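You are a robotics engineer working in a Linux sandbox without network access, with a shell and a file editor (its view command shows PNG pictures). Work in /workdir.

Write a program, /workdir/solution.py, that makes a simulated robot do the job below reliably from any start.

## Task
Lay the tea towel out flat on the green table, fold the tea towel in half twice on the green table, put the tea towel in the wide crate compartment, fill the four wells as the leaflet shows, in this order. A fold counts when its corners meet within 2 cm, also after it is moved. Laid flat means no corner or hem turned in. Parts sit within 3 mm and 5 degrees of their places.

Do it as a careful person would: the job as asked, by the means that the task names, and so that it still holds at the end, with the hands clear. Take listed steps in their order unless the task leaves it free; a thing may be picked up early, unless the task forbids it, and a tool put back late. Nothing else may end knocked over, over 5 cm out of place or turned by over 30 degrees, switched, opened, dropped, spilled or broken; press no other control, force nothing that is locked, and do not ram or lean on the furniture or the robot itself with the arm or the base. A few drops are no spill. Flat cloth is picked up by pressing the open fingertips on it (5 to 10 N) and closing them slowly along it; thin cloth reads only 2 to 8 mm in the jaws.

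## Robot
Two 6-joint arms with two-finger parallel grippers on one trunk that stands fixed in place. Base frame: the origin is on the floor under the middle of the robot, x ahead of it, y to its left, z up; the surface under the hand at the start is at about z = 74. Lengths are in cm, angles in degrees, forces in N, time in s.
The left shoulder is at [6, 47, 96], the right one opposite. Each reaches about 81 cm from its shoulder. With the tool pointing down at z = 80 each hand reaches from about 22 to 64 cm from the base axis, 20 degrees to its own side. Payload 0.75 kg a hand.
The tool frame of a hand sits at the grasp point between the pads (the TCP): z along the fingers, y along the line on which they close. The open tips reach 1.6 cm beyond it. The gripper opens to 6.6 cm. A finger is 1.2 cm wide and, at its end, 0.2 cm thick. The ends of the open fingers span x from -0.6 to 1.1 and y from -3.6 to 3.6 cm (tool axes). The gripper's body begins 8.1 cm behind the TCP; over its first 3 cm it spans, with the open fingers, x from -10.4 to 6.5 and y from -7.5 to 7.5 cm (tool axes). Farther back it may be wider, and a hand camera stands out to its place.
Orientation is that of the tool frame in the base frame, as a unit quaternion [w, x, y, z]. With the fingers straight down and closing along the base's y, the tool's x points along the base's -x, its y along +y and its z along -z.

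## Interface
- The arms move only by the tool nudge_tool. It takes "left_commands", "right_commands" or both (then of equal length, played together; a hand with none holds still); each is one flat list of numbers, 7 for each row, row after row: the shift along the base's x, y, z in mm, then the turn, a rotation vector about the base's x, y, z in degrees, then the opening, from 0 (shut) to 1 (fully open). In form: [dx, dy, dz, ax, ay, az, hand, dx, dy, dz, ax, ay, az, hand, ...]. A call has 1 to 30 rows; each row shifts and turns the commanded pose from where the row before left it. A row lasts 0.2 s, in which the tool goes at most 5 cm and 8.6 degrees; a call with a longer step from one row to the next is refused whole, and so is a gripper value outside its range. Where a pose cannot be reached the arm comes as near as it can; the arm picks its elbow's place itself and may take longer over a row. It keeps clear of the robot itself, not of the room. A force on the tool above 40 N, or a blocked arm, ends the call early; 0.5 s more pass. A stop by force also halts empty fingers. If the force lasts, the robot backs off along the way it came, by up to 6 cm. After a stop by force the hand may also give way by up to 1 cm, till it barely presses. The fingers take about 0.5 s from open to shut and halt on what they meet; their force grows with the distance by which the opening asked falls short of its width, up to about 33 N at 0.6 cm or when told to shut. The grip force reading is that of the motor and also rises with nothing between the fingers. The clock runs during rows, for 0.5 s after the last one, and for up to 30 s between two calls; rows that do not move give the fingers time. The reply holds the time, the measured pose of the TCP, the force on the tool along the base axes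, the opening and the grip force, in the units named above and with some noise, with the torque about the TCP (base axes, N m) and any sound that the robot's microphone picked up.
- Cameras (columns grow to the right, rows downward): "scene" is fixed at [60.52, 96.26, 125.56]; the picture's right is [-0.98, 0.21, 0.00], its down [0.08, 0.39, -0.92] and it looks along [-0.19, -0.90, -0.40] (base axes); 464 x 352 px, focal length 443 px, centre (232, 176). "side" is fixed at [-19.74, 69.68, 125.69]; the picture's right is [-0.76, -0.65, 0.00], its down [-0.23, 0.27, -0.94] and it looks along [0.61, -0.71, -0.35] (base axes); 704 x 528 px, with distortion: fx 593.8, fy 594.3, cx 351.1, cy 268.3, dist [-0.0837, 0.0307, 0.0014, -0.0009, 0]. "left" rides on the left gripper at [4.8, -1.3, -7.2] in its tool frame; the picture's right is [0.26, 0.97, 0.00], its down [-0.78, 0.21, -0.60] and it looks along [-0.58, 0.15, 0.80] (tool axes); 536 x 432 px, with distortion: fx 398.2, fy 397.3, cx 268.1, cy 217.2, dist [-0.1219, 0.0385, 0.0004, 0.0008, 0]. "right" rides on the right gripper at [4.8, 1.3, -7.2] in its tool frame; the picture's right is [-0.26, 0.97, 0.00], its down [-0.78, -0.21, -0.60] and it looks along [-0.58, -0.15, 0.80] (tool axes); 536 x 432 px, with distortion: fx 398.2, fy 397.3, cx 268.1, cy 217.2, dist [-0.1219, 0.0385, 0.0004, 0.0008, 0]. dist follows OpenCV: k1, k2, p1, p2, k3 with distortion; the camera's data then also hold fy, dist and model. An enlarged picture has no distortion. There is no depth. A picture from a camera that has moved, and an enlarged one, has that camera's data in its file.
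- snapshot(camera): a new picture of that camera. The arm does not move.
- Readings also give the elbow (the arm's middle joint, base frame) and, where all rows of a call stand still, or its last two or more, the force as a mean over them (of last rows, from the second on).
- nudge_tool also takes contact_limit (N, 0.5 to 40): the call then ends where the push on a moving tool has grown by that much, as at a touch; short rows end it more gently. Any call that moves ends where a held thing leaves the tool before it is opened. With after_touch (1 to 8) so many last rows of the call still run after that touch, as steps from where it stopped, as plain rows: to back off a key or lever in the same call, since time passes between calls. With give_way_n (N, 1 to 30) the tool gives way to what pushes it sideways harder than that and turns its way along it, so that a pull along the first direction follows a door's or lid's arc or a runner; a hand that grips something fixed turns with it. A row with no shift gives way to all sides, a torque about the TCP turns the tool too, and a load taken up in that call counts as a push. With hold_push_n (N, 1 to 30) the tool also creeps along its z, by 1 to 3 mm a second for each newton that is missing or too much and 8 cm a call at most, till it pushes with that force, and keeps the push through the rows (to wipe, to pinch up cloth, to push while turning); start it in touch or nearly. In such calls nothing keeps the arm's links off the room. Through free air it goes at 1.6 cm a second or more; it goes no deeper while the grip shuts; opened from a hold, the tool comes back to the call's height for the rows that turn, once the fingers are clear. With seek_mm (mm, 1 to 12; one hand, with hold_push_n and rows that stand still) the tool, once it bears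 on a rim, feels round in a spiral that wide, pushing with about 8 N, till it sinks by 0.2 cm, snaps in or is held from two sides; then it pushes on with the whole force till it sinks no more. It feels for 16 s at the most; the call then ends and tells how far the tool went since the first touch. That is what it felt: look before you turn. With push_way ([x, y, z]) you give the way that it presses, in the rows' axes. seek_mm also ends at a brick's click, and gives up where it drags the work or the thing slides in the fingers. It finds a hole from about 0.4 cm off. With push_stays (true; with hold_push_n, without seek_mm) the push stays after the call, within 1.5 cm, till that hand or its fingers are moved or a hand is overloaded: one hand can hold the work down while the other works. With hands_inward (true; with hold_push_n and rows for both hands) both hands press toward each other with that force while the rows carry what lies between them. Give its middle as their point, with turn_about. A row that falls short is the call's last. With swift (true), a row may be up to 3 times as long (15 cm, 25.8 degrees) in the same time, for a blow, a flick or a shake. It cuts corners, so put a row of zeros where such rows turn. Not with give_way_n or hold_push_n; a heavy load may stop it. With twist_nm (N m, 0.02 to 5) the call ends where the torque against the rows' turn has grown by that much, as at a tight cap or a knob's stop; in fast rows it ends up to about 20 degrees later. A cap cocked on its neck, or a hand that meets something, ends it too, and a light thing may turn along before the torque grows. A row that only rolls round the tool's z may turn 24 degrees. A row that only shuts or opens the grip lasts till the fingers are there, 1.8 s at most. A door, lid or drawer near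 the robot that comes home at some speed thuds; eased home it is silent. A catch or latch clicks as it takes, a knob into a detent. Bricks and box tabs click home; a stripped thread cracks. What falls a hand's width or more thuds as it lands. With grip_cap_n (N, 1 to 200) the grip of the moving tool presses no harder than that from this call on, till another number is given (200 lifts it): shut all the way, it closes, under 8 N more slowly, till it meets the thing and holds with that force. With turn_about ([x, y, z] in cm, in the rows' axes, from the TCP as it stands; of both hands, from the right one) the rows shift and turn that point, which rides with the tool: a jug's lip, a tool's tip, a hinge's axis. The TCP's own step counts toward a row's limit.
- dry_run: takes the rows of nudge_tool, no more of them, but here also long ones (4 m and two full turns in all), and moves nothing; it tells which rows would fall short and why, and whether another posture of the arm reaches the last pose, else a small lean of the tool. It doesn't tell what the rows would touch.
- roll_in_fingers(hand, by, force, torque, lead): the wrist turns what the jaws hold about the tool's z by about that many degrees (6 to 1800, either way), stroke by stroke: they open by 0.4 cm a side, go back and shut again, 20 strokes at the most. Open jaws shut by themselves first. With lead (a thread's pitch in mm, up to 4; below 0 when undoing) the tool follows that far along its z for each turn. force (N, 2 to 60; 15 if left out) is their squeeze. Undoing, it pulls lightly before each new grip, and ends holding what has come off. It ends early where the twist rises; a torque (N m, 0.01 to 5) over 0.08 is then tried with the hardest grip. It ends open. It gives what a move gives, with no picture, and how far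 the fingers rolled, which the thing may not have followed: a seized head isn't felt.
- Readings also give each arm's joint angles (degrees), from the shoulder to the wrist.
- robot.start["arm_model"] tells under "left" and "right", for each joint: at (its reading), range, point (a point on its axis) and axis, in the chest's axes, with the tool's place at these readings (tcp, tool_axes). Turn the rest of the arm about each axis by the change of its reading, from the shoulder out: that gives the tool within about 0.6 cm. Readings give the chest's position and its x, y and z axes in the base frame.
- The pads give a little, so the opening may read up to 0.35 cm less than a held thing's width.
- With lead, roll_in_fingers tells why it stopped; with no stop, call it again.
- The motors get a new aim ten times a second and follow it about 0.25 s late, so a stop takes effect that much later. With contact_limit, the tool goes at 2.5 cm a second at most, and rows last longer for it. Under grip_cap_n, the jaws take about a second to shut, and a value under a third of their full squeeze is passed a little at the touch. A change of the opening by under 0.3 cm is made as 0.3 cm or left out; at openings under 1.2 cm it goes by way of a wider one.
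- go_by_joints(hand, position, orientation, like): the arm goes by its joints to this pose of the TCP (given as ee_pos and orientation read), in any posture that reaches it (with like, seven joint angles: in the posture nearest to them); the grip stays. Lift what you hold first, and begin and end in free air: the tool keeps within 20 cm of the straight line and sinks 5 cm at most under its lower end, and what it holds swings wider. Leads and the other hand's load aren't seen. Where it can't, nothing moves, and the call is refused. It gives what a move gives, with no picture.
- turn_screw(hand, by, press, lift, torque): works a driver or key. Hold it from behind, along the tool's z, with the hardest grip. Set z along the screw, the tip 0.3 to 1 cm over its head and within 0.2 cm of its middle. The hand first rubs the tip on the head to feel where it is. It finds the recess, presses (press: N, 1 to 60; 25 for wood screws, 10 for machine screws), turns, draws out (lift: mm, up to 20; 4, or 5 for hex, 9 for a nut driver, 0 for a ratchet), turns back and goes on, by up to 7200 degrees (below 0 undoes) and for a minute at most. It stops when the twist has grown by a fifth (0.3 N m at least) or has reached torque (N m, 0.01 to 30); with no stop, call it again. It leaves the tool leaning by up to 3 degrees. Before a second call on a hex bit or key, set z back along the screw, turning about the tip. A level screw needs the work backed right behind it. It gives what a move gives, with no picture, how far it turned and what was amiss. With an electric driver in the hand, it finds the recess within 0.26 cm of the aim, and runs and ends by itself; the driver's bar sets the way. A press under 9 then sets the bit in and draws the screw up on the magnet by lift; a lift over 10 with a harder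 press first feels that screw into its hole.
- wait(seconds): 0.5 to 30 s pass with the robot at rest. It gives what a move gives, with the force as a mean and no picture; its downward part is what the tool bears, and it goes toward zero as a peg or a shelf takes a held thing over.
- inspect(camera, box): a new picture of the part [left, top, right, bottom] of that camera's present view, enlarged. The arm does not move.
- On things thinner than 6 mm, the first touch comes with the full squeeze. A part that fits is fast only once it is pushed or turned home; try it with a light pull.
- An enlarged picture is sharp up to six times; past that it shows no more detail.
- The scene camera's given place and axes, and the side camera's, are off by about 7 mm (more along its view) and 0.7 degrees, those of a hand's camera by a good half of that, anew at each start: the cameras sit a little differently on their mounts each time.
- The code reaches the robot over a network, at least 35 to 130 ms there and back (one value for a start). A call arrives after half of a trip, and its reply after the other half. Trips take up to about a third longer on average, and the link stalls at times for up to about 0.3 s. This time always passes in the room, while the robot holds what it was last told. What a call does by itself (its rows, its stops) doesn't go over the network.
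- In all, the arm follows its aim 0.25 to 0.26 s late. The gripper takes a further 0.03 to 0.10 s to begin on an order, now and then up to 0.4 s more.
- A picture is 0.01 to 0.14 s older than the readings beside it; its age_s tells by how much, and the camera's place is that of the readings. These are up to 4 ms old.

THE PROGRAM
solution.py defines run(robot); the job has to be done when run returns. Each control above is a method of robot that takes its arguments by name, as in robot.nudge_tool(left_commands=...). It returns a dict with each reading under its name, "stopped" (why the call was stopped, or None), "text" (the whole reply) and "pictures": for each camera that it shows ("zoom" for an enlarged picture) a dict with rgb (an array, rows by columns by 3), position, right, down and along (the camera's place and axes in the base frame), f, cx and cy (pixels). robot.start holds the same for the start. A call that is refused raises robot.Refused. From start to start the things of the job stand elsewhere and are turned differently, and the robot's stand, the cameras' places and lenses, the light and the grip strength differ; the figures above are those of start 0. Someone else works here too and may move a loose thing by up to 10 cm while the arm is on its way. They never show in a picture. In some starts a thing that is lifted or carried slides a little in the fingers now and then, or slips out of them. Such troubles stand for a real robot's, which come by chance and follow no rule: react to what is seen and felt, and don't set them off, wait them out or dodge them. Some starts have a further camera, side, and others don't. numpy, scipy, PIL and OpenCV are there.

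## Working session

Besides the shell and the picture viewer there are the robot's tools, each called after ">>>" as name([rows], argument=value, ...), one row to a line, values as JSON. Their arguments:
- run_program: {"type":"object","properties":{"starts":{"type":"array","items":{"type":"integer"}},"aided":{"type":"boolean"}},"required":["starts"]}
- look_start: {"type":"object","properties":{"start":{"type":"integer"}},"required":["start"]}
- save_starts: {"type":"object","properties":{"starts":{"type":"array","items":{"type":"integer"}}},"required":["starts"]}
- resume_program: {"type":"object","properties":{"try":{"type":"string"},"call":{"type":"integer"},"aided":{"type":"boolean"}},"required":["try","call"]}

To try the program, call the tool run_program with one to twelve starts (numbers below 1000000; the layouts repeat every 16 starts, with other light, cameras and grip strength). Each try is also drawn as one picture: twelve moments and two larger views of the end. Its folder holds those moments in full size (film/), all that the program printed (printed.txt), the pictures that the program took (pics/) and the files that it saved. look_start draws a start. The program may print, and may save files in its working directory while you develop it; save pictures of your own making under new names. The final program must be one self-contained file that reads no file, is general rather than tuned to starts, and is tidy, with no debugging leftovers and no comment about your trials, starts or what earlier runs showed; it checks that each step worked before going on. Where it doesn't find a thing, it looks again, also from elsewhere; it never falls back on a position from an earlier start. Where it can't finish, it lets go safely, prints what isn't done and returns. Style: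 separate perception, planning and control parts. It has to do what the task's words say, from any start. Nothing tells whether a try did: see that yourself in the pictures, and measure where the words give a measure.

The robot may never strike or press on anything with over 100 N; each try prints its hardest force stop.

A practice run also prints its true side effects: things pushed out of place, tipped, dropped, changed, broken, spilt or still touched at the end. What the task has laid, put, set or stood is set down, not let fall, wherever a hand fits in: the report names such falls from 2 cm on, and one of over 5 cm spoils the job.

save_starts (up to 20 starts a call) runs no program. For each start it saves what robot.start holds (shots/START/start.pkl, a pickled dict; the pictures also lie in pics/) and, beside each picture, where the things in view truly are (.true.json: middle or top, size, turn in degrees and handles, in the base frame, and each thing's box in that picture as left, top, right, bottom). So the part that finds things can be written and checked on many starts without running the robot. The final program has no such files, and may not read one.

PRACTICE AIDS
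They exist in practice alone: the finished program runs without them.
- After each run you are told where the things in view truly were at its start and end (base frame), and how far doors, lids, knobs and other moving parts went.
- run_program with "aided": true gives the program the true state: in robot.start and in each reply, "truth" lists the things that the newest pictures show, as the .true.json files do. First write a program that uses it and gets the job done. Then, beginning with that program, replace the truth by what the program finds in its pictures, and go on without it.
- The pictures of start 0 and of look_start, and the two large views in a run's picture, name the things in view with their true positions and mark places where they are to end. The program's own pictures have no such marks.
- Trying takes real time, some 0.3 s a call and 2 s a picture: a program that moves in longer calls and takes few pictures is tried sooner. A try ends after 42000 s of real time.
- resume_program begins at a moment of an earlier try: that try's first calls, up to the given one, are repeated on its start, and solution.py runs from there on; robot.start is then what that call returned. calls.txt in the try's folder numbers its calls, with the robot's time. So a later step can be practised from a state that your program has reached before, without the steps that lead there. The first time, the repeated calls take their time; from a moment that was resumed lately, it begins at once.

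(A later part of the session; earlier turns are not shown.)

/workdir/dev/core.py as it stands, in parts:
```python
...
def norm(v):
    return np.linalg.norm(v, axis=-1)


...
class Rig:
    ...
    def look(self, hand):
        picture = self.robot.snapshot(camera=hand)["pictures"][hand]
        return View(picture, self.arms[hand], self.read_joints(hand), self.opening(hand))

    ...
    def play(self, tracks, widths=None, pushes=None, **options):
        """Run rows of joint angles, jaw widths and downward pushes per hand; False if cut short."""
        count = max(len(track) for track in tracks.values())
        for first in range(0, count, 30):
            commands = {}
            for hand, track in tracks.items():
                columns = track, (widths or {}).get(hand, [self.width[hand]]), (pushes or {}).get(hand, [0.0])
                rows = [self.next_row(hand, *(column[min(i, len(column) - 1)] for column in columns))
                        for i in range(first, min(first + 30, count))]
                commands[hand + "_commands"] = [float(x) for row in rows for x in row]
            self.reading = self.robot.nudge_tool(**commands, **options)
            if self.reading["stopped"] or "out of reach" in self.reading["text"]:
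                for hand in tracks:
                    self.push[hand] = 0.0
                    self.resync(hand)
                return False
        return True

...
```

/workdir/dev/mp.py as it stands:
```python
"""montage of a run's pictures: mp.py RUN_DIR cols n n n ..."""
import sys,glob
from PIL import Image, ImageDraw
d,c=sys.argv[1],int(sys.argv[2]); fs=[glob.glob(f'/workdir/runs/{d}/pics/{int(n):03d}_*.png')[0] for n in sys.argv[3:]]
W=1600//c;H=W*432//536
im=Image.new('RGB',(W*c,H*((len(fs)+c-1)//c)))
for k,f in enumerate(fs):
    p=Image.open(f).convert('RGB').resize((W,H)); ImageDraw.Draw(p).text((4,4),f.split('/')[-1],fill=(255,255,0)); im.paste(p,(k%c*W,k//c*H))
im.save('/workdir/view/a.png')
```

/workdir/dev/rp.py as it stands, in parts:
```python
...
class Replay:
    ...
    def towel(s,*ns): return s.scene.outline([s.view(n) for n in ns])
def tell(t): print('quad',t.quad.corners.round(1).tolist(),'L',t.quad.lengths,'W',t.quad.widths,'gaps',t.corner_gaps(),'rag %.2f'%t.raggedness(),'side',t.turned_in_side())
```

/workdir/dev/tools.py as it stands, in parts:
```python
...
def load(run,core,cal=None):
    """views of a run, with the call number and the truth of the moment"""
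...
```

View /workdir/view/a.png

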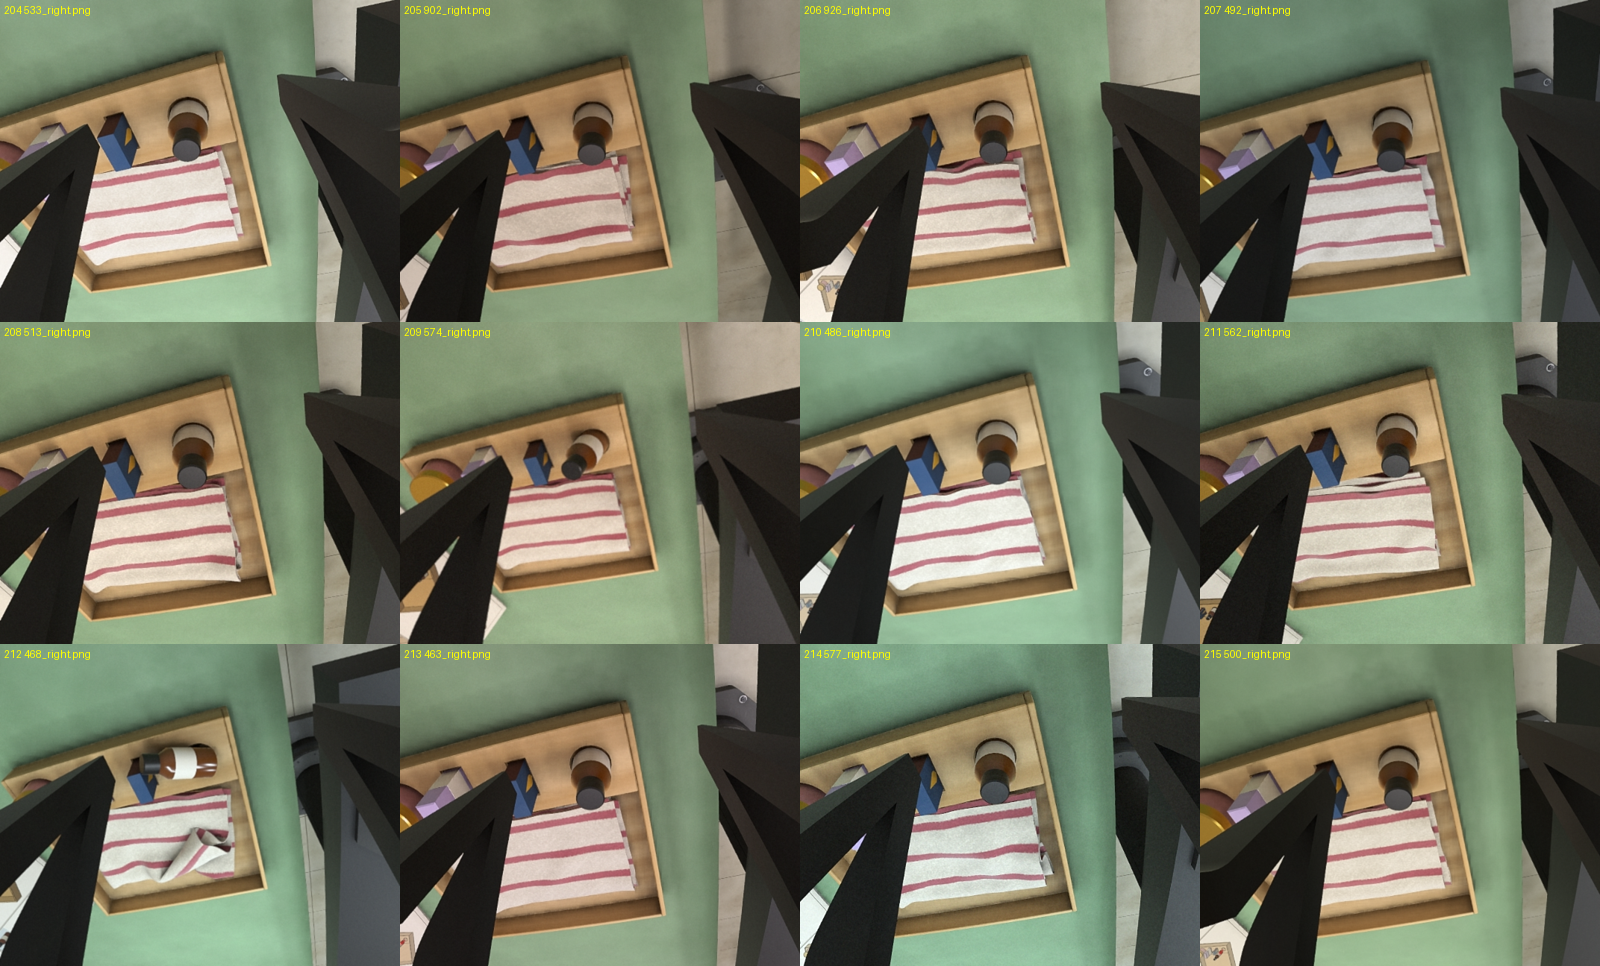

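```bash
cd /workdir/dev; cat > rs.py <<'E'
"""replay all spread looks of an unlogged run"""
from rp import *
run=sys.argv[1]
for s in map(int,sys.argv[2:]):
    R=Replay(run,s); info=[]
    for n in R.ns[20:]:
        f=glob.glob(R.dir+f'{n:03d}_*.json')[0]; p=json.load(open(f)); info.append((n,f[:-5].split('_')[-1][0],p['position'][2]))
    groups=[]
    for n,h,z in info:
        if z>96:
            if groups and n-groups[-1][-1]<4: groups[-1].append(n)
            else: groups.append([n])
        else: groups.append([-9]) if groups and groups[-1][-1]>0 else None
    print('==',s,'edges',R.scene.layout.near_edge,R.scene.layout.left_edge)
    for g in groups:
        if g[0]<0: continue
        try:
            t=R.towel(*g)
            if t.area>200: print(g,'A%.0f'%t.area,end=' '); tell(t)
        except Exception as e: pass
E
python3 rs.py 035 206 211 > /tmp/r1 & python3 rs.py 035 205 207 212 > /tmp/r2; wait; cat /tmp/r1 /tmp/r2 | sed 's/quad //; s/, /,/g' | cut -c1-215
```

```text
== 206 edges 19.8 35.69999999999857
[102,103] A349 [[33.0,-28.0],[57.6,-32.6],[64.5,-10.1],[38.3,-4.4]] L [23.49 24.22] W [25.02 26.75] gaps [6.81 7.78 5.35 1.  ] rag 9.35 side None
[134] A326 [[31.0,3.8],[50.8,-7.3],[63.5,20.5],[43.0,29.9]] L [30.51 28.76] W [22.67 22.61] gaps [ 0.85 10.85 10.28  0.15] rag 11.28 side None
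[139,140,142] A350 [[18.8,9.8],[48.9,-7.3],[54.8,11.8],[28.3,26.6]] L [19.97 19.32] W [34.56 30.41] gaps [10.88  9.39  0.17  0.57] rag 10.88 side None
[176] A251 [[31.2,4.0],[49.8,-2.3],[60.6,12.2],[39.4,22.0]] L [18.1  19.76] W [19.64 23.31] gaps [1.56 0.06 8.06 0.15] rag 8.06 side None
[204,205,208] A401 [[29.3,-10.6],[44.3,-8.0],[43.5,25.6],[28.1,23.4]] L [33.59 34.04] W [15.18 15.56] gaps [4.86 0.25 3.74 0.15] rag 6.63 side None
[216,217] A458 [[38.1,-9.4],[48.9,-2.9],[35.4,30.3],[17.9,26.1]] L [35.78 40.83] W [12.57 18.  ] gaps [1.56 1.73 0.38 4.54] rag 7.06 side None
[225,226] A478 [[30.7,-10.6],[47.3,-1.9],[35.0,34.4],[16.7,31.3]] L [38.31 44.19] W [18.75 18.63] gaps [6.82 0.31 0.44 5.65] rag 6.82 side None
[259,260,262,263,265] A877 [[31.8,-16.2],[60.8,-24.4],[72.5,17.6],[47.7,25.4]] L [43.59 44.56] W [30.17 25.97] gaps [ 0.15  1.   13.01  0.7 ] rag 13.01 side None
[285,286,288,289,291,294] A1431 [[26.0,-25.8],[57.6,-25.4],[57.0,19.1],[25.7,20.3]] L [44.54 46.09] W [31.57 31.27] gaps [0.28 0.28 0.26 0.43] rag 0.52 side None
[308,309,311,313,314,316] A724 [[35.6,-26.0],[52.1,-25.0],[52.1,19.6],[36.5,21.4]] L [44.63 47.4 ] W [16.48 15.72] gaps [1.42 0.11 0.31 1.33] rag 1.42 side None
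[337,338,340,341,344] A816 [[27.6,-24.9],[51.9,-25.8],[51.1,20.2],[25.8,19.9]] L [46.02 44.89] W [24.28 25.3 ] gaps [0.03 9.44 8.42 0.48] rag 10.10 side None
[378,379,381,382,384,386] A1427 [[26.0,-26.2],[57.5,-25.8],[56.9,18.8],[26.0,19.9]] L [44.63 46.01] W [31.51 30.93] gaps [0.3  0.31 1.12 0.41] rag 1.12 side None
[405,406,408,409,411] A1431 [[28.9,-25.2],[60.6,-25.5],[59.3,20.1],[28.6,20.7]] L [45.62 45.93] W [31.74 30.72] gaps [0.12 0.3  0.7  0.34] rag 0.70 side None
[427,428,430,432,433,435] A725 [[35.8,-26.0],[52.1,-25.5],[52.2,19.7],[36.8,21.3]] L [45.23 47.33] W [16.34 15.44] gaps [0.93 0.15 0.13 1.83] rag 1.83 side None
[466,467,469,470,472] A817 [[28.8,-25.5],[51.5,-26.3],[51.5,11.8],[25.9,20.1]] L [38.1  45.71] W [22.71 26.93] gaps [0.99 9.03 2.07 0.57] rag 9.88 side None
[501,502,504,505,507] A786 [[26.8,-26.3],[53.4,-26.8],[51.7,19.7],[25.4,19.1]] L [46.56 45.45] W [26.62 26.28] gaps [ 1.38 12.16  8.66  0.79] rag 12.16 side None
[524,525,527,528,530,532] A1252 [[21.1,-24.5],[51.0,-28.1],[57.4,15.5],[26.1,20.3]] L [44.09 45.09] W [30.04 31.64] gaps [4.1  0.22 1.33 0.57] rag 5.53 side 1
[551,552,554,555,557] A1422 [[28.9,-25.1],[60.3,-25.7],[59.6,20.0],[28.4,20.4]] L [45.61 45.48] W [31.37 31.16] gaps [0.29 0.44 0.81 0.34] rag 0.81 side None
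[573,574,576,578,579,581,583] A723 [[36.1,-26.1],[52.2,-25.5],[52.0,19.6],[36.4,20.9]] L [45.13 46.97] W [16.08 15.67] gaps [0.93 0.23 0.11 1.86] rag 1.86 side None
[612,613,615,616,618,620] A1303 [[24.8,-24.3],[56.4,-26.2],[56.5,18.8],[25.4,20.1]] L [45.   44.49] W [31.63 31.19] gaps [1.25 0.21 0.82 0.99] rag 5.12 side 1
[639,640,642,643,645] A1424 [[29.2,-25.3],[60.8,-25.9],[59.4,19.7],[28.8,20.3]] L [45.62 45.59] W [31.64 30.67] gaps [0.37 0.38 0.8  0.44] rag 0.80 side None
[661,662,664] A740 [[35.7,-26.3],[51.8,-25.8],[51.6,19.7],[35.6,20.2]] L [45.49 46.56] W [16.15 15.95] gaps [0.87 0.28 0.15 0.58] rag 0.87 side None
[673,674,676] A657 [[31.0,-7.4],[46.7,-6.7],[45.8,34.5],[30.0,34.1]] L [41.27 41.58] W [15.73 15.86] gaps [0.84 0.39 0.48 0.1 ] rag 0.84 side None
[687] A357 [[30.8,11.7],[47.3,12.5],[45.9,35.0],[29.2,34.0]] L [22.49 22.3 ] W [16.53 16.77] gaps [0.75 0.88 0.91 2.44] rag 2.44 side None
[695,697] A358 [[30.5,11.8],[46.6,12.7],[45.6,34.8],[29.6,34.1]] L [22.13 22.32] W [16.14 16.06] gaps [0.68 0.29 1.33 0.14] rag 1.33 side None
[707,709] A364 [[29.1,2.4],[44.9,-1.7],[50.1,20.5],[35.2,24.4]] L [22.84 22.78] W [16.25 15.42] gaps [0.47 0.68 0.36 0.16] rag 0.68 side None
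[716,718] A291 [[29.9,16.0],[46.0,15.9],[45.6,34.1],[30.0,34.2]] L [18.21 18.16] W [16.11 15.61] gaps [0.4  0.59 0.1  0.17] rag 0.59 side None
[753,755] A389 [[30.7,-6.6],[54.6,-8.7],[56.1,7.9],[32.2,10.0]] L [16.69 16.69] W [24.01 24.01] gaps [0.76 0.56 1.2  0.47] rag 1.20 side None
== 211 edges 19.8 56.09999999999856
[102,103] A414 [[46.7,-11.6],[65.3,3.6],[46.6,24.4],[28.2,9.5]] L [28.   28.07] W [23.94 23.63] gaps [ 0.25  8.63 10.78  1.37] rag 10.78 side None
[121] A416 [[32.1,-8.7],[53.3,-1.9],[41.3,30.9],[19.2,22.6]] L [34.88 33.86] W [22.25 23.57] gaps [ 1.25  0.17  0.29 16.49] rag 16.49 side None
[155,156,158,159] A857 [[29.8,-16.2],[57.2,-14.3],[51.4,24.5],[22.9,18.4]] L [39.27 35.25] W [27.46 29.11] gaps [1.47 8.22 0.17 1.32] rag 8.22 side None
[178,179,181,183] A1250 [[26.5,-9.7],[58.2,-7.2],[57.8,31.8],[28.0,31.7]] L [39.03 41.45] W [31.84 29.77] gaps [0.41 0.37 0.6  0.19] rag 0.83 side None
[205,206,208,209] A1260 [[25.2,-8.7],[55.7,-9.8],[57.3,31.6],[26.2,33.0]] L [41.41 41.73] W [30.53 31.1 ] gaps [0.92 4.43 0.09 0.14] rag 4.43 side None
[226] A626 [[28.0,-16.6],[58.9,-3.8],[42.8,34.4],[15.3,22.6]] L [41.46 41.15] W [33.47 29.94] gaps [ 9.49  0.94  0.41 19.95] rag 19.95 side None
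[245,246,248,249] A1403 [[27.1,-12.3],[58.5,-12.3],[58.5,32.6],[28.5,31.9]] L [44.97 44.25] W [31.45 29.95] gaps [0.46 0.06 0.53 0.09] rag 0.82 side None
[269,270,272,273] A1427 [[28.0,-9.3],[59.4,-10.4],[60.7,35.4],[29.7,35.3]] L [45.87 44.63] W [31.36 30.96] gaps [0.31 0.38 0.3  0.04] rag 0.39 side None
[289,290] A732 [[36.2,-10.6],[52.3,-9.8],[52.0,35.2],[36.4,35.2]] L [45.02 45.75] W [16.16 15.63] gaps [0.55 0.29 0.14 0.15] rag 1.02 side None
[300,301,303] A665 [[30.7,12.9],[46.9,13.8],[45.1,55.2],[29.9,54.5]] L [41.44 41.63] W [16.16 15.21] gaps [0.62 0.02 0.68 0.16] rag 0.92 side None
[311,312,314] A656 [[30.5,13.7],[46.7,14.3],[45.6,55.2],[30.4,54.5]] L [40.91 40.84] W [16.29 15.24] gaps [0.51 0.59 0.68 0.09] rag 0.68 side None
[326] A627 [[30.1,17.6],[46.8,17.7],[48.8,54.5],[30.9,55.6]] L [36.83 37.96] W [16.76 17.94] gaps [0.72 0.84 0.13 1.26] rag 1.26 side None
[333,335] A380 [[29.4,17.4],[45.9,17.5],[45.8,40.2],[29.8,41.0]] L [22.7  23.58] W [16.48 16.08] gaps [1.07 0.07 0.25 0.61] rag 1.07 side None
[344,346] A380 [[28.7,18.5],[44.0,12.9],[51.3,35.3],[35.5,40.2]] L [23.51 22.67] W [16.22 16.57] gaps [0.29 0.62 1.15 0.08] rag 1.15 side None
[354,356] A300 [[30.0,36.6],[46.1,36.2],[46.8,54.5],[30.0,54.6]] L [18.33 18.  ] W [16.06 16.77] gaps [0.28 0.44 0.11 0.11] rag 0.44 side None
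[390,392] A411 [[30.6,0.1],[55.1,-2.0],[56.6,15.5],[32.1,17.6]] L [17.54 17.54] W [24.57 24.57] gaps [1.27 0.65 1.14 0.9 ] rag 1.27 side None
== 205 edges 25.2 40.79999999999856
[100,101] A415 [[51.4,-31.4],[71.5,-18.8],[55.8,4.0],[36.2,-8.4]] L [27.73 27.58] W [23.71 23.14] gaps [ 0.34  7.81 11.39  1.18] rag 11.39 side None
[110,111] A455 [[38.1,-9.0],[60.1,4.8],[53.2,25.3],[28.1,14.9]] L [21.61 25.9 ] W [25.99 27.1 ] gaps [ 0.42  0.1  12.06  1.24] rag 12.06 side None
[130] A502 [[31.6,-10.2],[56.2,-11.5],[57.9,19.8],[33.0,21.2]] L [31.4  31.42] W [24.63 24.91] gaps [ 0.99  0.11 14.19  8.94] rag 14.19 side None
[166,167,169,170,172,174] A1122 [[22.9,-25.8],[51.8,-29.4],[53.1,15.2],[27.5,19.5]] L [44.6  45.57] W [29.05 25.9 ] gaps [4.58 0.07 0.02 1.63] rag 5.45 side None
[209,210,212,213,216] A1367 [[30.9,-22.8],[61.8,-25.0],[60.7,20.8],[32.8,22.3]] L [45.88 45.2 ] W [30.99 27.99] gaps [0.29 0.42 0.97 0.18] rag 1.13 side None
[236,237,239,240,242] A1431 [[27.6,-25.8],[58.9,-26.4],[56.3,19.1],[28.1,20.1]] L [45.6  45.87] W [31.26 28.29] gaps [0.17 0.26 0.95 0.37] rag 2.55 side None
[277,278,280,281,283] A1317 [[30.4,-23.4],[61.6,-25.8],[63.7,19.4],[33.0,22.2]] L [45.26 45.65] W [31.26 30.88] gaps [0.15 0.38 4.94 0.28] rag 4.94 side None
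[302,303,305,306,308] A1433 [[27.8,-26.0],[59.3,-26.0],[58.9,19.6],[27.7,20.1]] L [45.59 46.09] W [31.48 31.14] gaps [0.21 0.38 3.57 0.28] rag 3.57 side -1
[326,327,329,330,333] A1434 [[27.7,-25.7],[59.0,-26.0],[59.0,19.4],[27.8,20.2]] L [45.35 45.93] W [31.4  31.21] gaps [0.25 0.16 3.31 0.25] rag 3.31 side -1
[343,344,346,347,349] A1337 [[28.2,-25.0],[59.5,-24.2],[60.3,17.9],[31.6,21.0]] L [42.19 46.1 ] W [31.25 28.91] gaps [0.26 0.3  2.33 0.24] rag 2.33 side None
[370,371,373,374,376] A1310 [[30.1,-23.4],[61.5,-25.6],[64.4,19.9],[33.6,22.5]] L [45.57 46.01] W [31.44 30.91] gaps [0.2  0.54 5.97 0.24] rag 5.97 side None
[396,397,399,400,402] A1438 [[27.9,-25.9],[59.3,-25.8],[57.8,19.7],[27.6,20.2]] L [45.59 46.06] W [31.42 30.11] gaps [0.13 0.32 2.71 0.32] rag 2.71 side -1
[416,417,419,420,422] A1314 [[28.5,-24.8],[60.0,-23.5],[59.5,19.1],[31.9,21.2]] L [42.61 46.11] W [31.45 27.71] gaps [0.25 0.41 2.51 0.23] rag 2.51 side None
[442,443,445,446,448] A1437 [[27.8,-26.1],[59.3,-26.0],[59.9,19.8],[28.3,19.9]] L [45.78 46.09] W [31.47 31.62] gaps [0.12 0.31 3.81 0.32] rag 3.81 side -1
[458,459,461,462,464] A1334 [[27.9,-24.9],[59.3,-25.1],[59.7,18.3],[32.1,21.0]] L [43.42 46.1 ] W [31.39 27.71] gaps [0.19 0.39 1.97 0.31] rag 1.97 side None
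[485,486,488,489,491] A1326 [[30.6,-23.9],[61.7,-25.7],[63.9,20.0],[33.3,22.0]] L [45.68 45.98] W [31.13 30.67] gaps [0.11 0.42 5.25 0.24] rag 5.25 side None
[509,510,512,513,515] A1434 [[27.8,-25.8],[59.3,-25.7],[59.1,19.2],[27.7,20.2]] L [44.88 46.09] W [31.47 31.46] gaps [0.17 0.3  3.58 0.39] rag 3.58 side -1
[526,527,529,530,532] A1378 [[28.7,-23.5],[59.7,-24.0],[61.6,21.5],[31.7,22.3]] L [45.54 45.82] W [31. 30.] gaps [0.2  0.33 3.51 0.31] rag 3.51 side -1
[547,548,551,552,554] A1214 [[28.6,-26.0],[54.6,-25.5],[55.1,19.8],[28.6,19.8]] L [45.37 45.8 ] W [25.96 26.53] gaps [0.37 0.33 0.26 2.98] rag 2.98 side None
[563,564,566,567,569] A1150 [[27.9,-24.2],[55.2,-25.0],[51.7,20.6],[26.4,19.2]] L [45.75 43.41] W [27.32 25.35] gaps [0.26 0.25 0.27 0.66] rag 2.10 side None
[590,591,593,594,596] A1438 [[27.9,-25.7],[59.3,-25.9],[59.3,19.8],[28.3,19.9]] L [45.67 45.59] W [31.46 31.04] gaps [0.35 0.13 0.08 0.47] rag 0.59 side None
[612,613] A741 [[38.4,-26.2],[54.3,-25.7],[54.1,19.5],[38.7,19.9]] L [45.17 46.09] W [15.88 15.43] gaps [0.2  0.06 0.12 0.21] rag 1.00 side None
[622,623] A671 [[32.1,-2.5],[48.0,-1.5],[45.1,40.3],[29.4,39.2]] L [41.9  41.77] W [16.   15.73] gaps [0.1  0.25 1.16 0.16] rag 1.16 side None
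[634] A387 [[30.8,11.7],[47.0,12.5],[45.6,39.8],[29.1,38.9]] L [27.31 27.26] W [16.21 16.57] gaps [0.11 0.42 0.63 5.66] rag 5.66 side None
[642,644] A372 [[30.6,11.9],[46.5,12.5],[45.3,35.4],[29.2,34.7]] L [22.95 22.81] W [15.91 16.06] gaps [0.11 0.38 0.29 0.31] rag 0.38 side None
[654,656] A374 [[39.5,2.8],[53.3,10.9],[41.4,30.7],[27.4,22.4]] L [23.07 23.04] W [15.93 16.27] gaps [0.19 0.48 0.36 0.4 ] rag 0.48 side None
[666,668] A377 [[33.8,0.0],[50.1,-0.6],[50.3,22.3],[34.2,23.0]] L [22.84 22.92] W [16.33 16.16] gaps [0.27 0.43 0.13 0.27] rag 0.43 side None
[676,678] A294 [[30.2,21.4],[46.3,21.2],[46.3,39.4],[30.1,39.2]] L [18.19 17.81] W [16.05 16.17] gaps [0.27 0.29 0.26 0.14] rag 0.30 side None
[708,710] A373 [[31.0,-2.2],[54.9,-3.6],[56.0,13.7],[32.0,15.1]] L [17.31 17.31] W [23.96 23.96] gaps [1.95 0.39 0.53 1.91] rag 1.95 side None
== 207 edges 21.0 45.89999999999856
[85,86] A412 [[48.9,-17.8],[69.6,-1.2],[53.0,18.7],[30.6,1.3]] L [25.97 26.49] W [26.53 28.3 ] gaps [ 0.43  9.76 10.98  3.13] rag 11.35 side None
[104] A554 [[35.8,-20.9],[57.0,-10.6],[43.4,23.1],[19.8,11.5]] L [36.4  36.12] W [23.62 26.29] gaps [ 8.3   0.43  3.3  14.03] rag 14.03 side None
[126,127,129,130,132] A1193 [[17.7,-20.8],[45.7,-25.1],[55.2,19.7],[26.1,25.2]] L [45.82 46.78] W [28.31 29.66] gaps [7.66 0.23 0.18 0.89] rag 7.66 side None
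[153,154,156,157,160] A1430 [[29.4,-20.6],[60.2,-21.4],[59.4,24.4],[28.5,24.0]] L [45.82 44.55] W [30.83 30.99] gaps [0.45 0.23 0.18 0.41] rag 0.56 side None
[176,177,179] A739 [[35.9,-21.5],[51.6,-21.3],[52.3,24.1],[36.4,24.5]] L [45.36 46.06] W [15.69 15.87] gaps [0.41 0.26 0.08 0.3 ] rag 1.09 side None
[189,190,192] A672 [[32.5,2.0],[48.1,3.1],[45.3,45.3],[29.6,44.3]] L [42.31 42.47] W [15.6  15.72] gaps [0.44 0.2  1.03 0.12] rag 1.03 side None
[201,202,204] A673 [[32.6,2.0],[48.1,3.1],[45.3,45.4],[29.5,44.3]] L [42.33 42.47] W [15.53 15.78] gaps [0.35 0.27 1.05 0.16] rag 1.05 side None
[213,214,216] A673 [[32.5,2.0],[48.1,3.1],[45.3,45.3],[29.5,44.3]] L [42.32 42.47] W [15.58 15.84] gaps [0.45 0.27 1.04 0.19] rag 1.04 side None
[225,226,228] A663 [[32.4,2.7],[47.9,3.7],[45.7,45.1],[29.9,44.3]] L [41.49 41.74] W [15.58 15.81] gaps [0.47 0.22 0.88 0.16] rag 0.88 side None
[240] A493 [[31.6,11.9],[47.9,12.7],[47.0,44.6],[29.9,44.3]] L [31.84 32.39] W [16.25 17.08] gaps [0.32 0.93 0.28 3.98] rag 3.98 side None
[248,250] A378 [[31.1,11.6],[47.1,12.3],[45.9,35.3],[29.8,34.7]] L [22.98 23.11] W [15.97 16.1 ] gaps [0.29 0.43 0.33 0.24] rag 0.43 side None
[260,263] A377 [[29.0,6.8],[44.6,2.4],[50.3,24.7],[35.0,28.7]] L [23.03 22.69] W [16.17 15.85] gaps [0.32 0.36 0.22 0.22] rag 0.41 side None
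[270,272] A300 [[30.0,26.1],[46.3,25.9],[46.1,44.3],[30.1,44.3]] L [18.43 18.25] W [16.24 16.01] gaps [0.36 0.48 0.17 0.17] rag 0.48 side None
[306,308] A398 [[29.9,-0.7],[54.3,-2.1],[55.3,15.2],[30.9,16.6]] L [17.32 17.32] W [24.42 24.42] gaps [1.46 0.58 0.57 0.85] rag 1.46 side None
== 212 edges 20.1 46.499999999998565
[100,101] A370 [[25.1,-3.4],[45.3,-16.1],[61.1,-2.2],[38.1,14.3]] L [21.06 22.  ] W [23.84 28.3 ] gaps [12.36  0.33  0.85  4.54] rag 12.36 side None
[120] A703 [[36.6,-20.5],[59.7,-7.6],[40.6,31.5],[15.4,17.4]] L [43.51 43.39] W [26.41 28.89] gaps [ 8.93  0.29  0.17 17.5 ] rag 17.50 side None
[141,142,144,145,147] A912 [[27.6,-24.0],[55.6,-26.9],[54.2,14.4],[25.0,13.2]] L [41.32 37.33] W [28.17 29.26] gaps [ 0.8   0.07 10.02 10.77] rag 10.77 side None
[167,168,171,172] A1428 [[28.9,-20.8],[60.1,-20.4],[59.2,25.0],[28.0,23.9]] L [45.48 44.68] W [31.21 31.23] gaps [0.13 0.09 0.29 0.18] rag 0.47 side None
[189,190,192] A737 [[36.1,-20.6],[51.8,-20.2],[52.3,25.0],[35.9,25.3]] L [45.2  45.88] W [15.68 16.45] gaps [0.4  0.19 0.3  0.25] rag 1.19 side None
[200,201,203] A665 [[30.9,3.4],[46.3,3.9],[45.7,45.1],[29.7,44.9]] L [41.15 41.6 ] W [15.43 15.93] gaps [0.38 0.17 0.27 0.15] rag 0.87 side None
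[215] A553 [[30.3,11.9],[46.5,12.5],[46.3,44.9],[29.1,44.9]] L [32.47 33.05] W [16.19 17.24] gaps [0.42 0.64 0.1  0.56] rag 0.64 side None
[223,225] A374 [[30.2,11.9],[46.0,12.3],[45.5,35.1],[29.1,34.9]] L [22.84 22.97] W [15.84 16.45] gaps [0.35 0.22 0.55 0.26] rag 0.55 side None
[237,239] A371 [[28.4,8.3],[43.9,3.1],[50.4,25.0],[35.3,30.0]] L [22.81 22.77] W [16.34 15.84] gaps [0.47 0.48 0.31 0.22] rag 0.48 side None
[247,250] A299 [[29.7,26.9],[45.9,26.3],[46.1,44.9],[30.2,45.0]] L [18.64 18.08] W [16.28 15.97] gaps [0.41 0.61 0.35 0.11] rag 0.61 side None
[284,286] A362 [[30.2,-0.2],[53.9,-2.2],[55.4,14.7],[31.6,16.7]] L [16.95 16.95] W [23.83 23.83] gaps [1.49 0.66 1.13 2.2 ] rag 2.20 side None
```

View /workdir/runs/035_start206/film.png

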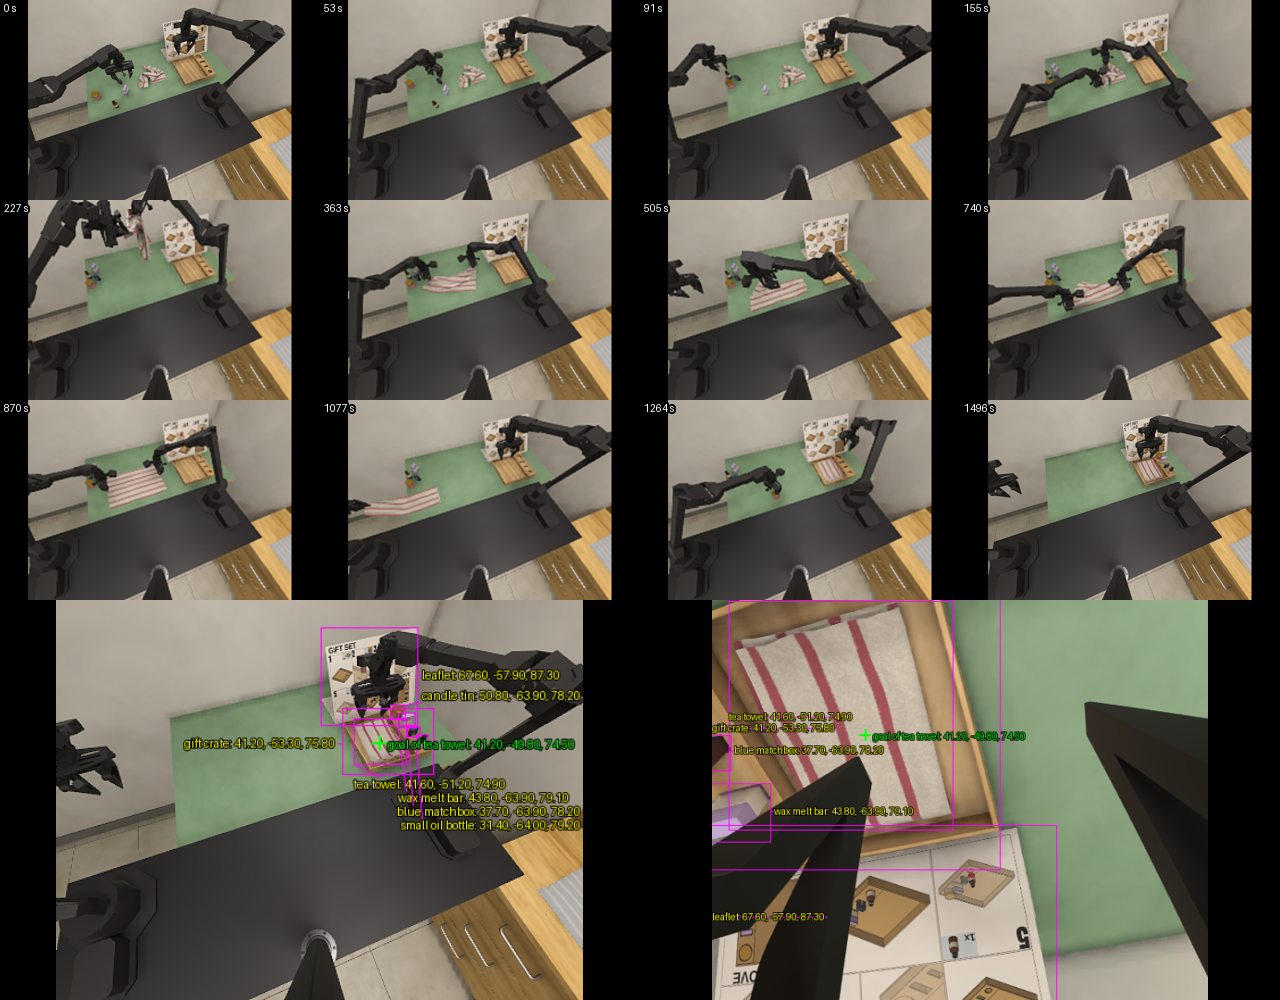

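```bash
cd /workdir/dev; cat > g5.py <<'E'
import glob,re,numpy as np
np.set_printoptions(precision=1,suppress=True,linewidth=220,sign=' ',floatmode='fixed')
A={}
for f in sorted(x for r in ('026','027','028') for x in glob.glob(f'/workdir/runs/{r}_start*/dev.txt')):
    T=open(f).read().splitlines(); st={}; C=None; k=0
    for l in T:
        m=re.search(r'\] (\w+) open \S+ top \S+ (\[\[.*\]\])',l)
        if m: C=np.array(eval(m.group(2)))
        if 'DONE fold_across' in l: st['fold']=(C,(0,1))
        if '] packed open' in l: st['end']=(C,(1,0))
        if '] PACKET' in l and 'fold' in st: st['turned']=(C,(0,-1))
    if 'end' not in st: continue
    row=[]
    up=np.argsort(-st['fold'][0][:,2]); 
    for k in ('fold','turned','end'):
        C,w=st[k]; w=np.array(w,float); d=C[:,:2]-C[:,:2].mean(0); a=d@w; b=d@[-w[1],w[0]]
        s=1 if (st['fold'][0][:2,2].mean()>st['fold'][0][2:,2].mean()) else -1
        row+=[s*(a[:2].mean()-a[2:].mean()),s*(b[:2].mean()-b[2:].mean())]
        if k=='end': row+=[a[0]-a[1],a[3]-a[2],b[0]-b[1],b[3]-b[2],max(np.linalg.norm(C[i]-C[j]) for i in range(4) for j in range(4))]
    A[f]=row; print(f.split('/')[-2],s,np.array(row),C[:,2])
M=np.array(list(A.values())); np.set_printoptions(precision=2); print(np.median(M,0),M.std(0))
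E
python3 g5.py
```

```text
Traceback (most recent call last):
  File "/workdir/dev/g5.py", line 16, in <module>
    C,w=st[k]; w=np.array(w,float); d=C[:,:2]-C[:,:2].mean(0); a=d@w; b=d@[-w[1],w[0]]
        ~~^^^
KeyError: 'turned'
```

```bash
cd /workdir/dev; ls ../runs/035_start211/pics/*.png | xargs -n1 basename | sed 's/.png//; s/_left/l/; s/_right/r/' | awk '$1+0>265 && $1+0<395' | tr '\n' ' '; python3 mp.py 035_start211 4 269 270 289 290 300 301 311 312 326 333 335 344 346 354 390 392
```

```text
269l 270r 272l 273r 275l 276r 289l 290r 300l 301r 303l 311l 312r 314l 326r 333l 335l 344l 346l 354l 356l 358r 372r 390l 392l 394r 
```

View /workdir/view/a.png

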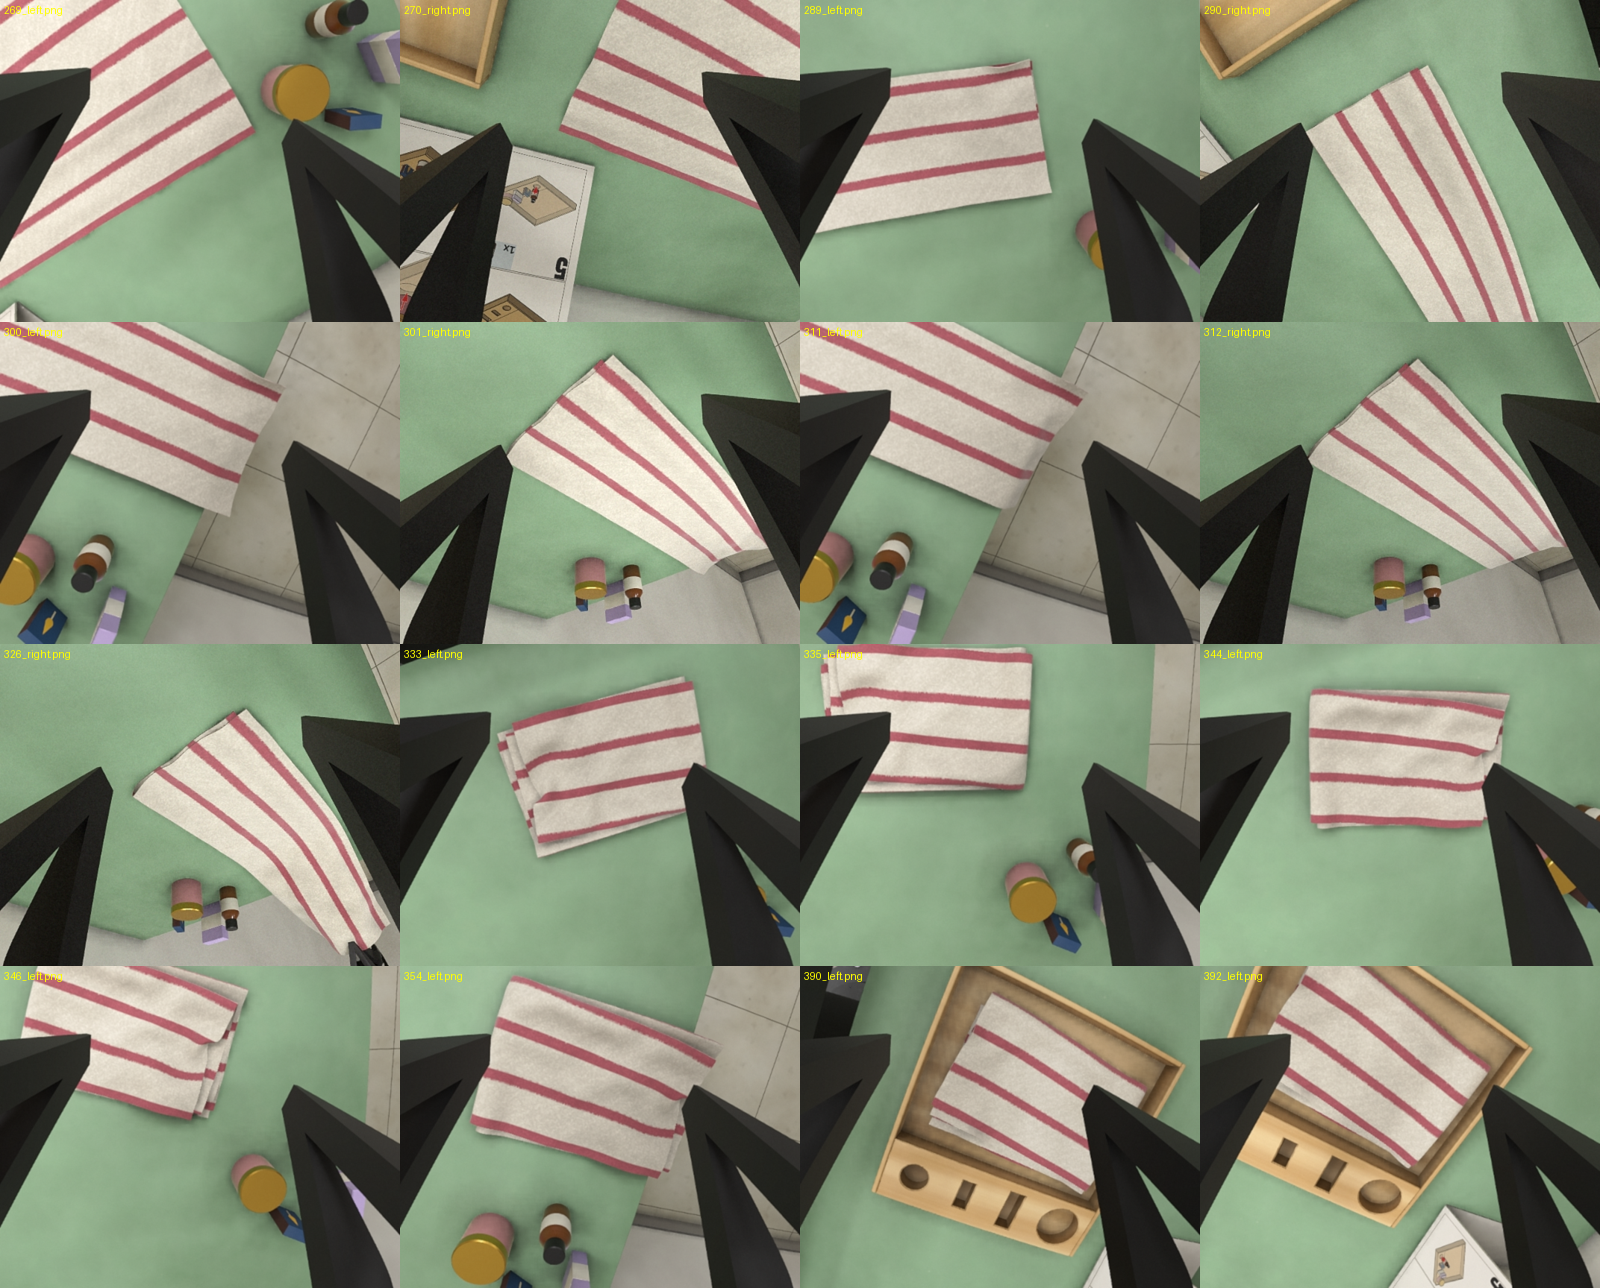

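```bash
cd /workdir/dev; sed -i "s/if 'end' not in st: continue/if 'end' not in st or 'turned' not in st: continue/" g5.py; python3 g5.py; grep -n "PACKET\|edge \|GAPS\|LAID\|MISMATCH\|depth\|taken\|REGRIP" ../runs/028_start185/dev.txt | cut -c1-150
```

```text
027_start162 -1 [-0.3 -0.4 -0.4 -0.5 -1.3  0.6 -0.3  0.1  0.6  0.5  2.1] [ 75.5  75.7  74.7  74.6]
027_start163 -1 [ 0.4  0.1  0.3 -0.1 -1.5  3.2 -1.1  1.1  0.1 -1.7  4.9] [ 75.3  75.1  74.6  74.6]
027_start164 -1 [ 0.4  0.3  0.3  0.2 -0.1 -0.7 -0.5 -0.1  0.3  0.5  1.2] [ 75.1  75.0  74.8  74.6]
027_start165 -1 [ 0.3  0.1  0.3  0.1 -1.2  1.4 -0.9 -0.4  0.3  2.8  3.5] [ 75.0  74.7  75.0  74.6]
027_start166 -1 [ 0.9  0.0  0.8 -0.1 -0.7 -0.4 -1.0  0.6  0.3  0.4  1.9] [ 76.3  75.1  74.7  74.6]
027_start167 -1 [ 0.3 -0.1  0.3 -0.1 -0.4  0.0  0.2  0.4  0.0  0.5  1.2] [ 75.7  75.5  75.4  74.6]
027_start171 -1 [ 0.6 -0.3  0.5 -0.5 -0.1  0.2 -0.2 -0.3  0.6  0.4  0.8] [ 75.0  74.8  74.6  74.6]
027_start173 -1 [-0.8 -1.2 -1.0 -1.2 -2.0  3.9 -1.8 -0.6  0.4  6.4  8.0] [ 75.4  74.6  75.2  74.6]
028_start177 -1 [ 0.2  0.0  0.2 -0.0 -0.5  0.1  0.1  0.1  0.2  0.3  1.2] [ 75.6  75.3  74.6  74.6]
028_start178 -1 [ 1.0 -0.2  0.9 -0.4  0.4  0.1 -0.1  0.1  0.4  0.5  0.7] [ 75.0  74.9  74.7  74.6]
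028_start180 -1 [ 0.4 -0.4  0.1 -0.6 -0.3  0.4 -0.1 -0.1  0.7  0.8  1.2] [ 75.1  74.8  74.8  74.6]
028_start181 -1 [ 0.2  0.3  0.3  0.1 -0.4 -0.1 -0.3  0.4  0.2  0.3  0.8] [ 75.0  74.9  74.8  74.6]
028_start182 -1 [ 0.4 -0.2  0.2 -0.3 -0.4 -0.0 -0.7  0.4  0.2  0.3  0.9] [ 75.2  75.1  75.0  74.6]
028_start184 -1 [ 0.4 -0.2  0.2 -0.2 -0.1 -0.1 -0.3  0.4  0.5  0.2  0.6] [ 75.0  74.9  74.8  74.6]
028_start185 -1 [ 0.1 -0.4 -0.2 -0.4 -0.6  0.2 -0.7  0.2  0.2  0.7  1.2] [ 75.1  75.0  75.0  74.6]
028_start187 -1 [ 0.8 -0.7  0.4 -0.9  0.2  0.4  0.0 -0.4  0.5  0.7  1.0] [ 75.0  74.8  74.6  74.6]
028_start190 -1 [ 0.3  0.3  0.2  0.3 -0.5 -0.2 -0.5 -0.3  0.8  0.8  1.3] [ 75.4  75.4  75.4  74.6]
028_start191 -1 [ 0.6 -0.8  0.2 -1.0  0.2  0.8  0.0 -0.3  0.4  1.1  1.7] [ 75.4  75.4  74.6  74.6]
[ 0.35 -0.15  0.23 -0.28 -0.42  0.12 -0.30  0.10  0.35  0.50  1.19] [ 0.40  0.41  0.41  0.42  0.61  1.16  0.49  0.42  0.21  1.55  1.80]
93:[207 305s 1852r] MISMATCH 0.90 [array([0.33, 0.73]), array([0.21, 0.1 ])] true [ 1.2  0.8 45.9 45.2 46.3 44.8]
100:[221 326s 1937r] edge 45.999999999998735 [ 1.   1.  45.5 45.2 46.2 44.5]
101:[229 341s 1996r] depth 2.4540615908246224
102:[229 341s 1996r] taken l tip [37.58 46.39 74.3 ] err [ 0.06 -0.11  0.  ] op 0.23 F [ 1.3  1.2 -0.1]
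105:[245 366s 2214r] PACKET 22.844283797480287 [1.1 0.9 1.2 0.9 0.4 0.9]
112:[260 393s 2365r] PACKET 22.802784817804287 [1.1 0.9 1.2 0.9 0.3 0.9]
117:[272 410s 2453r] edge 45.899999999998904 [1.3 1.  1.7 0.8 0.9 0.9]
124:[288 436s 2524r] GAPS [1.3 1.  1.7 0.8 0.9 0.9]
125:[297 459s 2615r] depth 2.1533476480517706
126:[297 459s 2615r] taken l tip [41.34 46.58 74.52] err [-0.04 -0.03  0.22] op 0.4 F [1.4 1.9 0.3]
129:[302 464s 2668r] GAPS [1.2 1.4 2.5 1.1 1.2 2.1]
132:[306 469s 2713r] GAPS [1.4 1.4 2.  1.  0.8 1.6]
135:[310 471s 2729r] GAPS [1.5 1.2 2.  1.1 0.9 1.6]
138:[314 477s 2776r] GAPS [1.4 1.7 2.8 1.2 1.3 2.1]
139:[317 482s 2809r] LAID [0.7 0.7 0.7 1.1 0.4 1.2]
148:[339 513s 2963r] GAPS [0.7 0.8 0.7 1.1 0.5 1.2]
```

```bash
cd /workdir/dev; python3 mp.py 035_start206 4 285 308 309 311 405 427 428 573 639 661 673 687 695 707 716 753; grep -n "" ../runs/035_start206/calls.txt | sed -n 100,215p | sed 's/^[0-9]*://; s/nudge_tool/n/; s/snapshot/S/; s/ s / /' | tr '\n' ';'; cat ../runs/035_start206/printed.txt | head
```

```text
100 142.4 n;101 142.5 S;102 143.9 n;103 144.8 n;104 146.6 n;105 154.7 n;106 156.2 n;107 160.4 n;108 164.0 n;109 165.3 n;110 169.1 n;111 169.1 S;112 171.5 n;113 173.0 n;114 175.8 n;115 175.8 S;116 175.9 S;117 177.8 n;118 177.9 S;119 181.1 n;120 186.7 n;121 186.7 S;122 186.8 S;123 188.3 n;124 189.2 n;125 190.2 n;126 191.9 n;127 199.8 n;128 201.0 n;129 202.1 n;130 203.1 n;131 204.0 n;132 205.8 n;133 209.2 n;134 210.7 n;135 210.8 S;136 210.8 S;137 212.3 n;138 213.3 n;139 214.2 n;140 216.0 n;141 219.9 n;142 220.9 n;143 227.5 n;144 229.2 n;145 232.8 n;146 234.3 n;147 238.1 n;148 238.2 S;149 241.4 n;150 241.5 S;151 242.9 n;152 243.8 n;153 245.5 n;154 247.9 n;155 248.8 n;156 250.0 n;157 250.9 n;158 251.9 n;159 253.7 n;160 257.8 n;161 259.4 n;162 259.4 S;163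 260.9 n;164 261.9 n;165 262.8 n;166 264.6 n;167 272.9 n;168 274.4 n;169 277.2 n;170 279.5 n;171 281.1 n;172 286.7 n;173 286.7 S;174 286.8 S;175 288.9 n;176 288.9 S;177 291.9 n;178 293.7 n;179 294.6 n;180 296.4 n;181 298.3 n;182 299.9 n;183 303.5 n;184 303.5 S;185 303.6 S;186 307.2 n;187 308.9 n;188 310.7 n;189 312.5 n;190 314.0 n;191 317.8 n;192 317.9 S;193 317.9 S;194 321.6 n;195 321.7 S;196 321.8 S;197 323.2 n;198 324.1 n;199 325.1 n;200 326.8 n;201 334.8 n;202 335.8 n;203 336.9 n;204 337.9 n;205 338.8 n;206 340.6 n;207 343.9 n;208 345.5 n;209 345.6 S;210 346.9 n;211 348.7 n;212 352.4 n;213 353.4 n;214 357.8 n;215 359.5 n;
```

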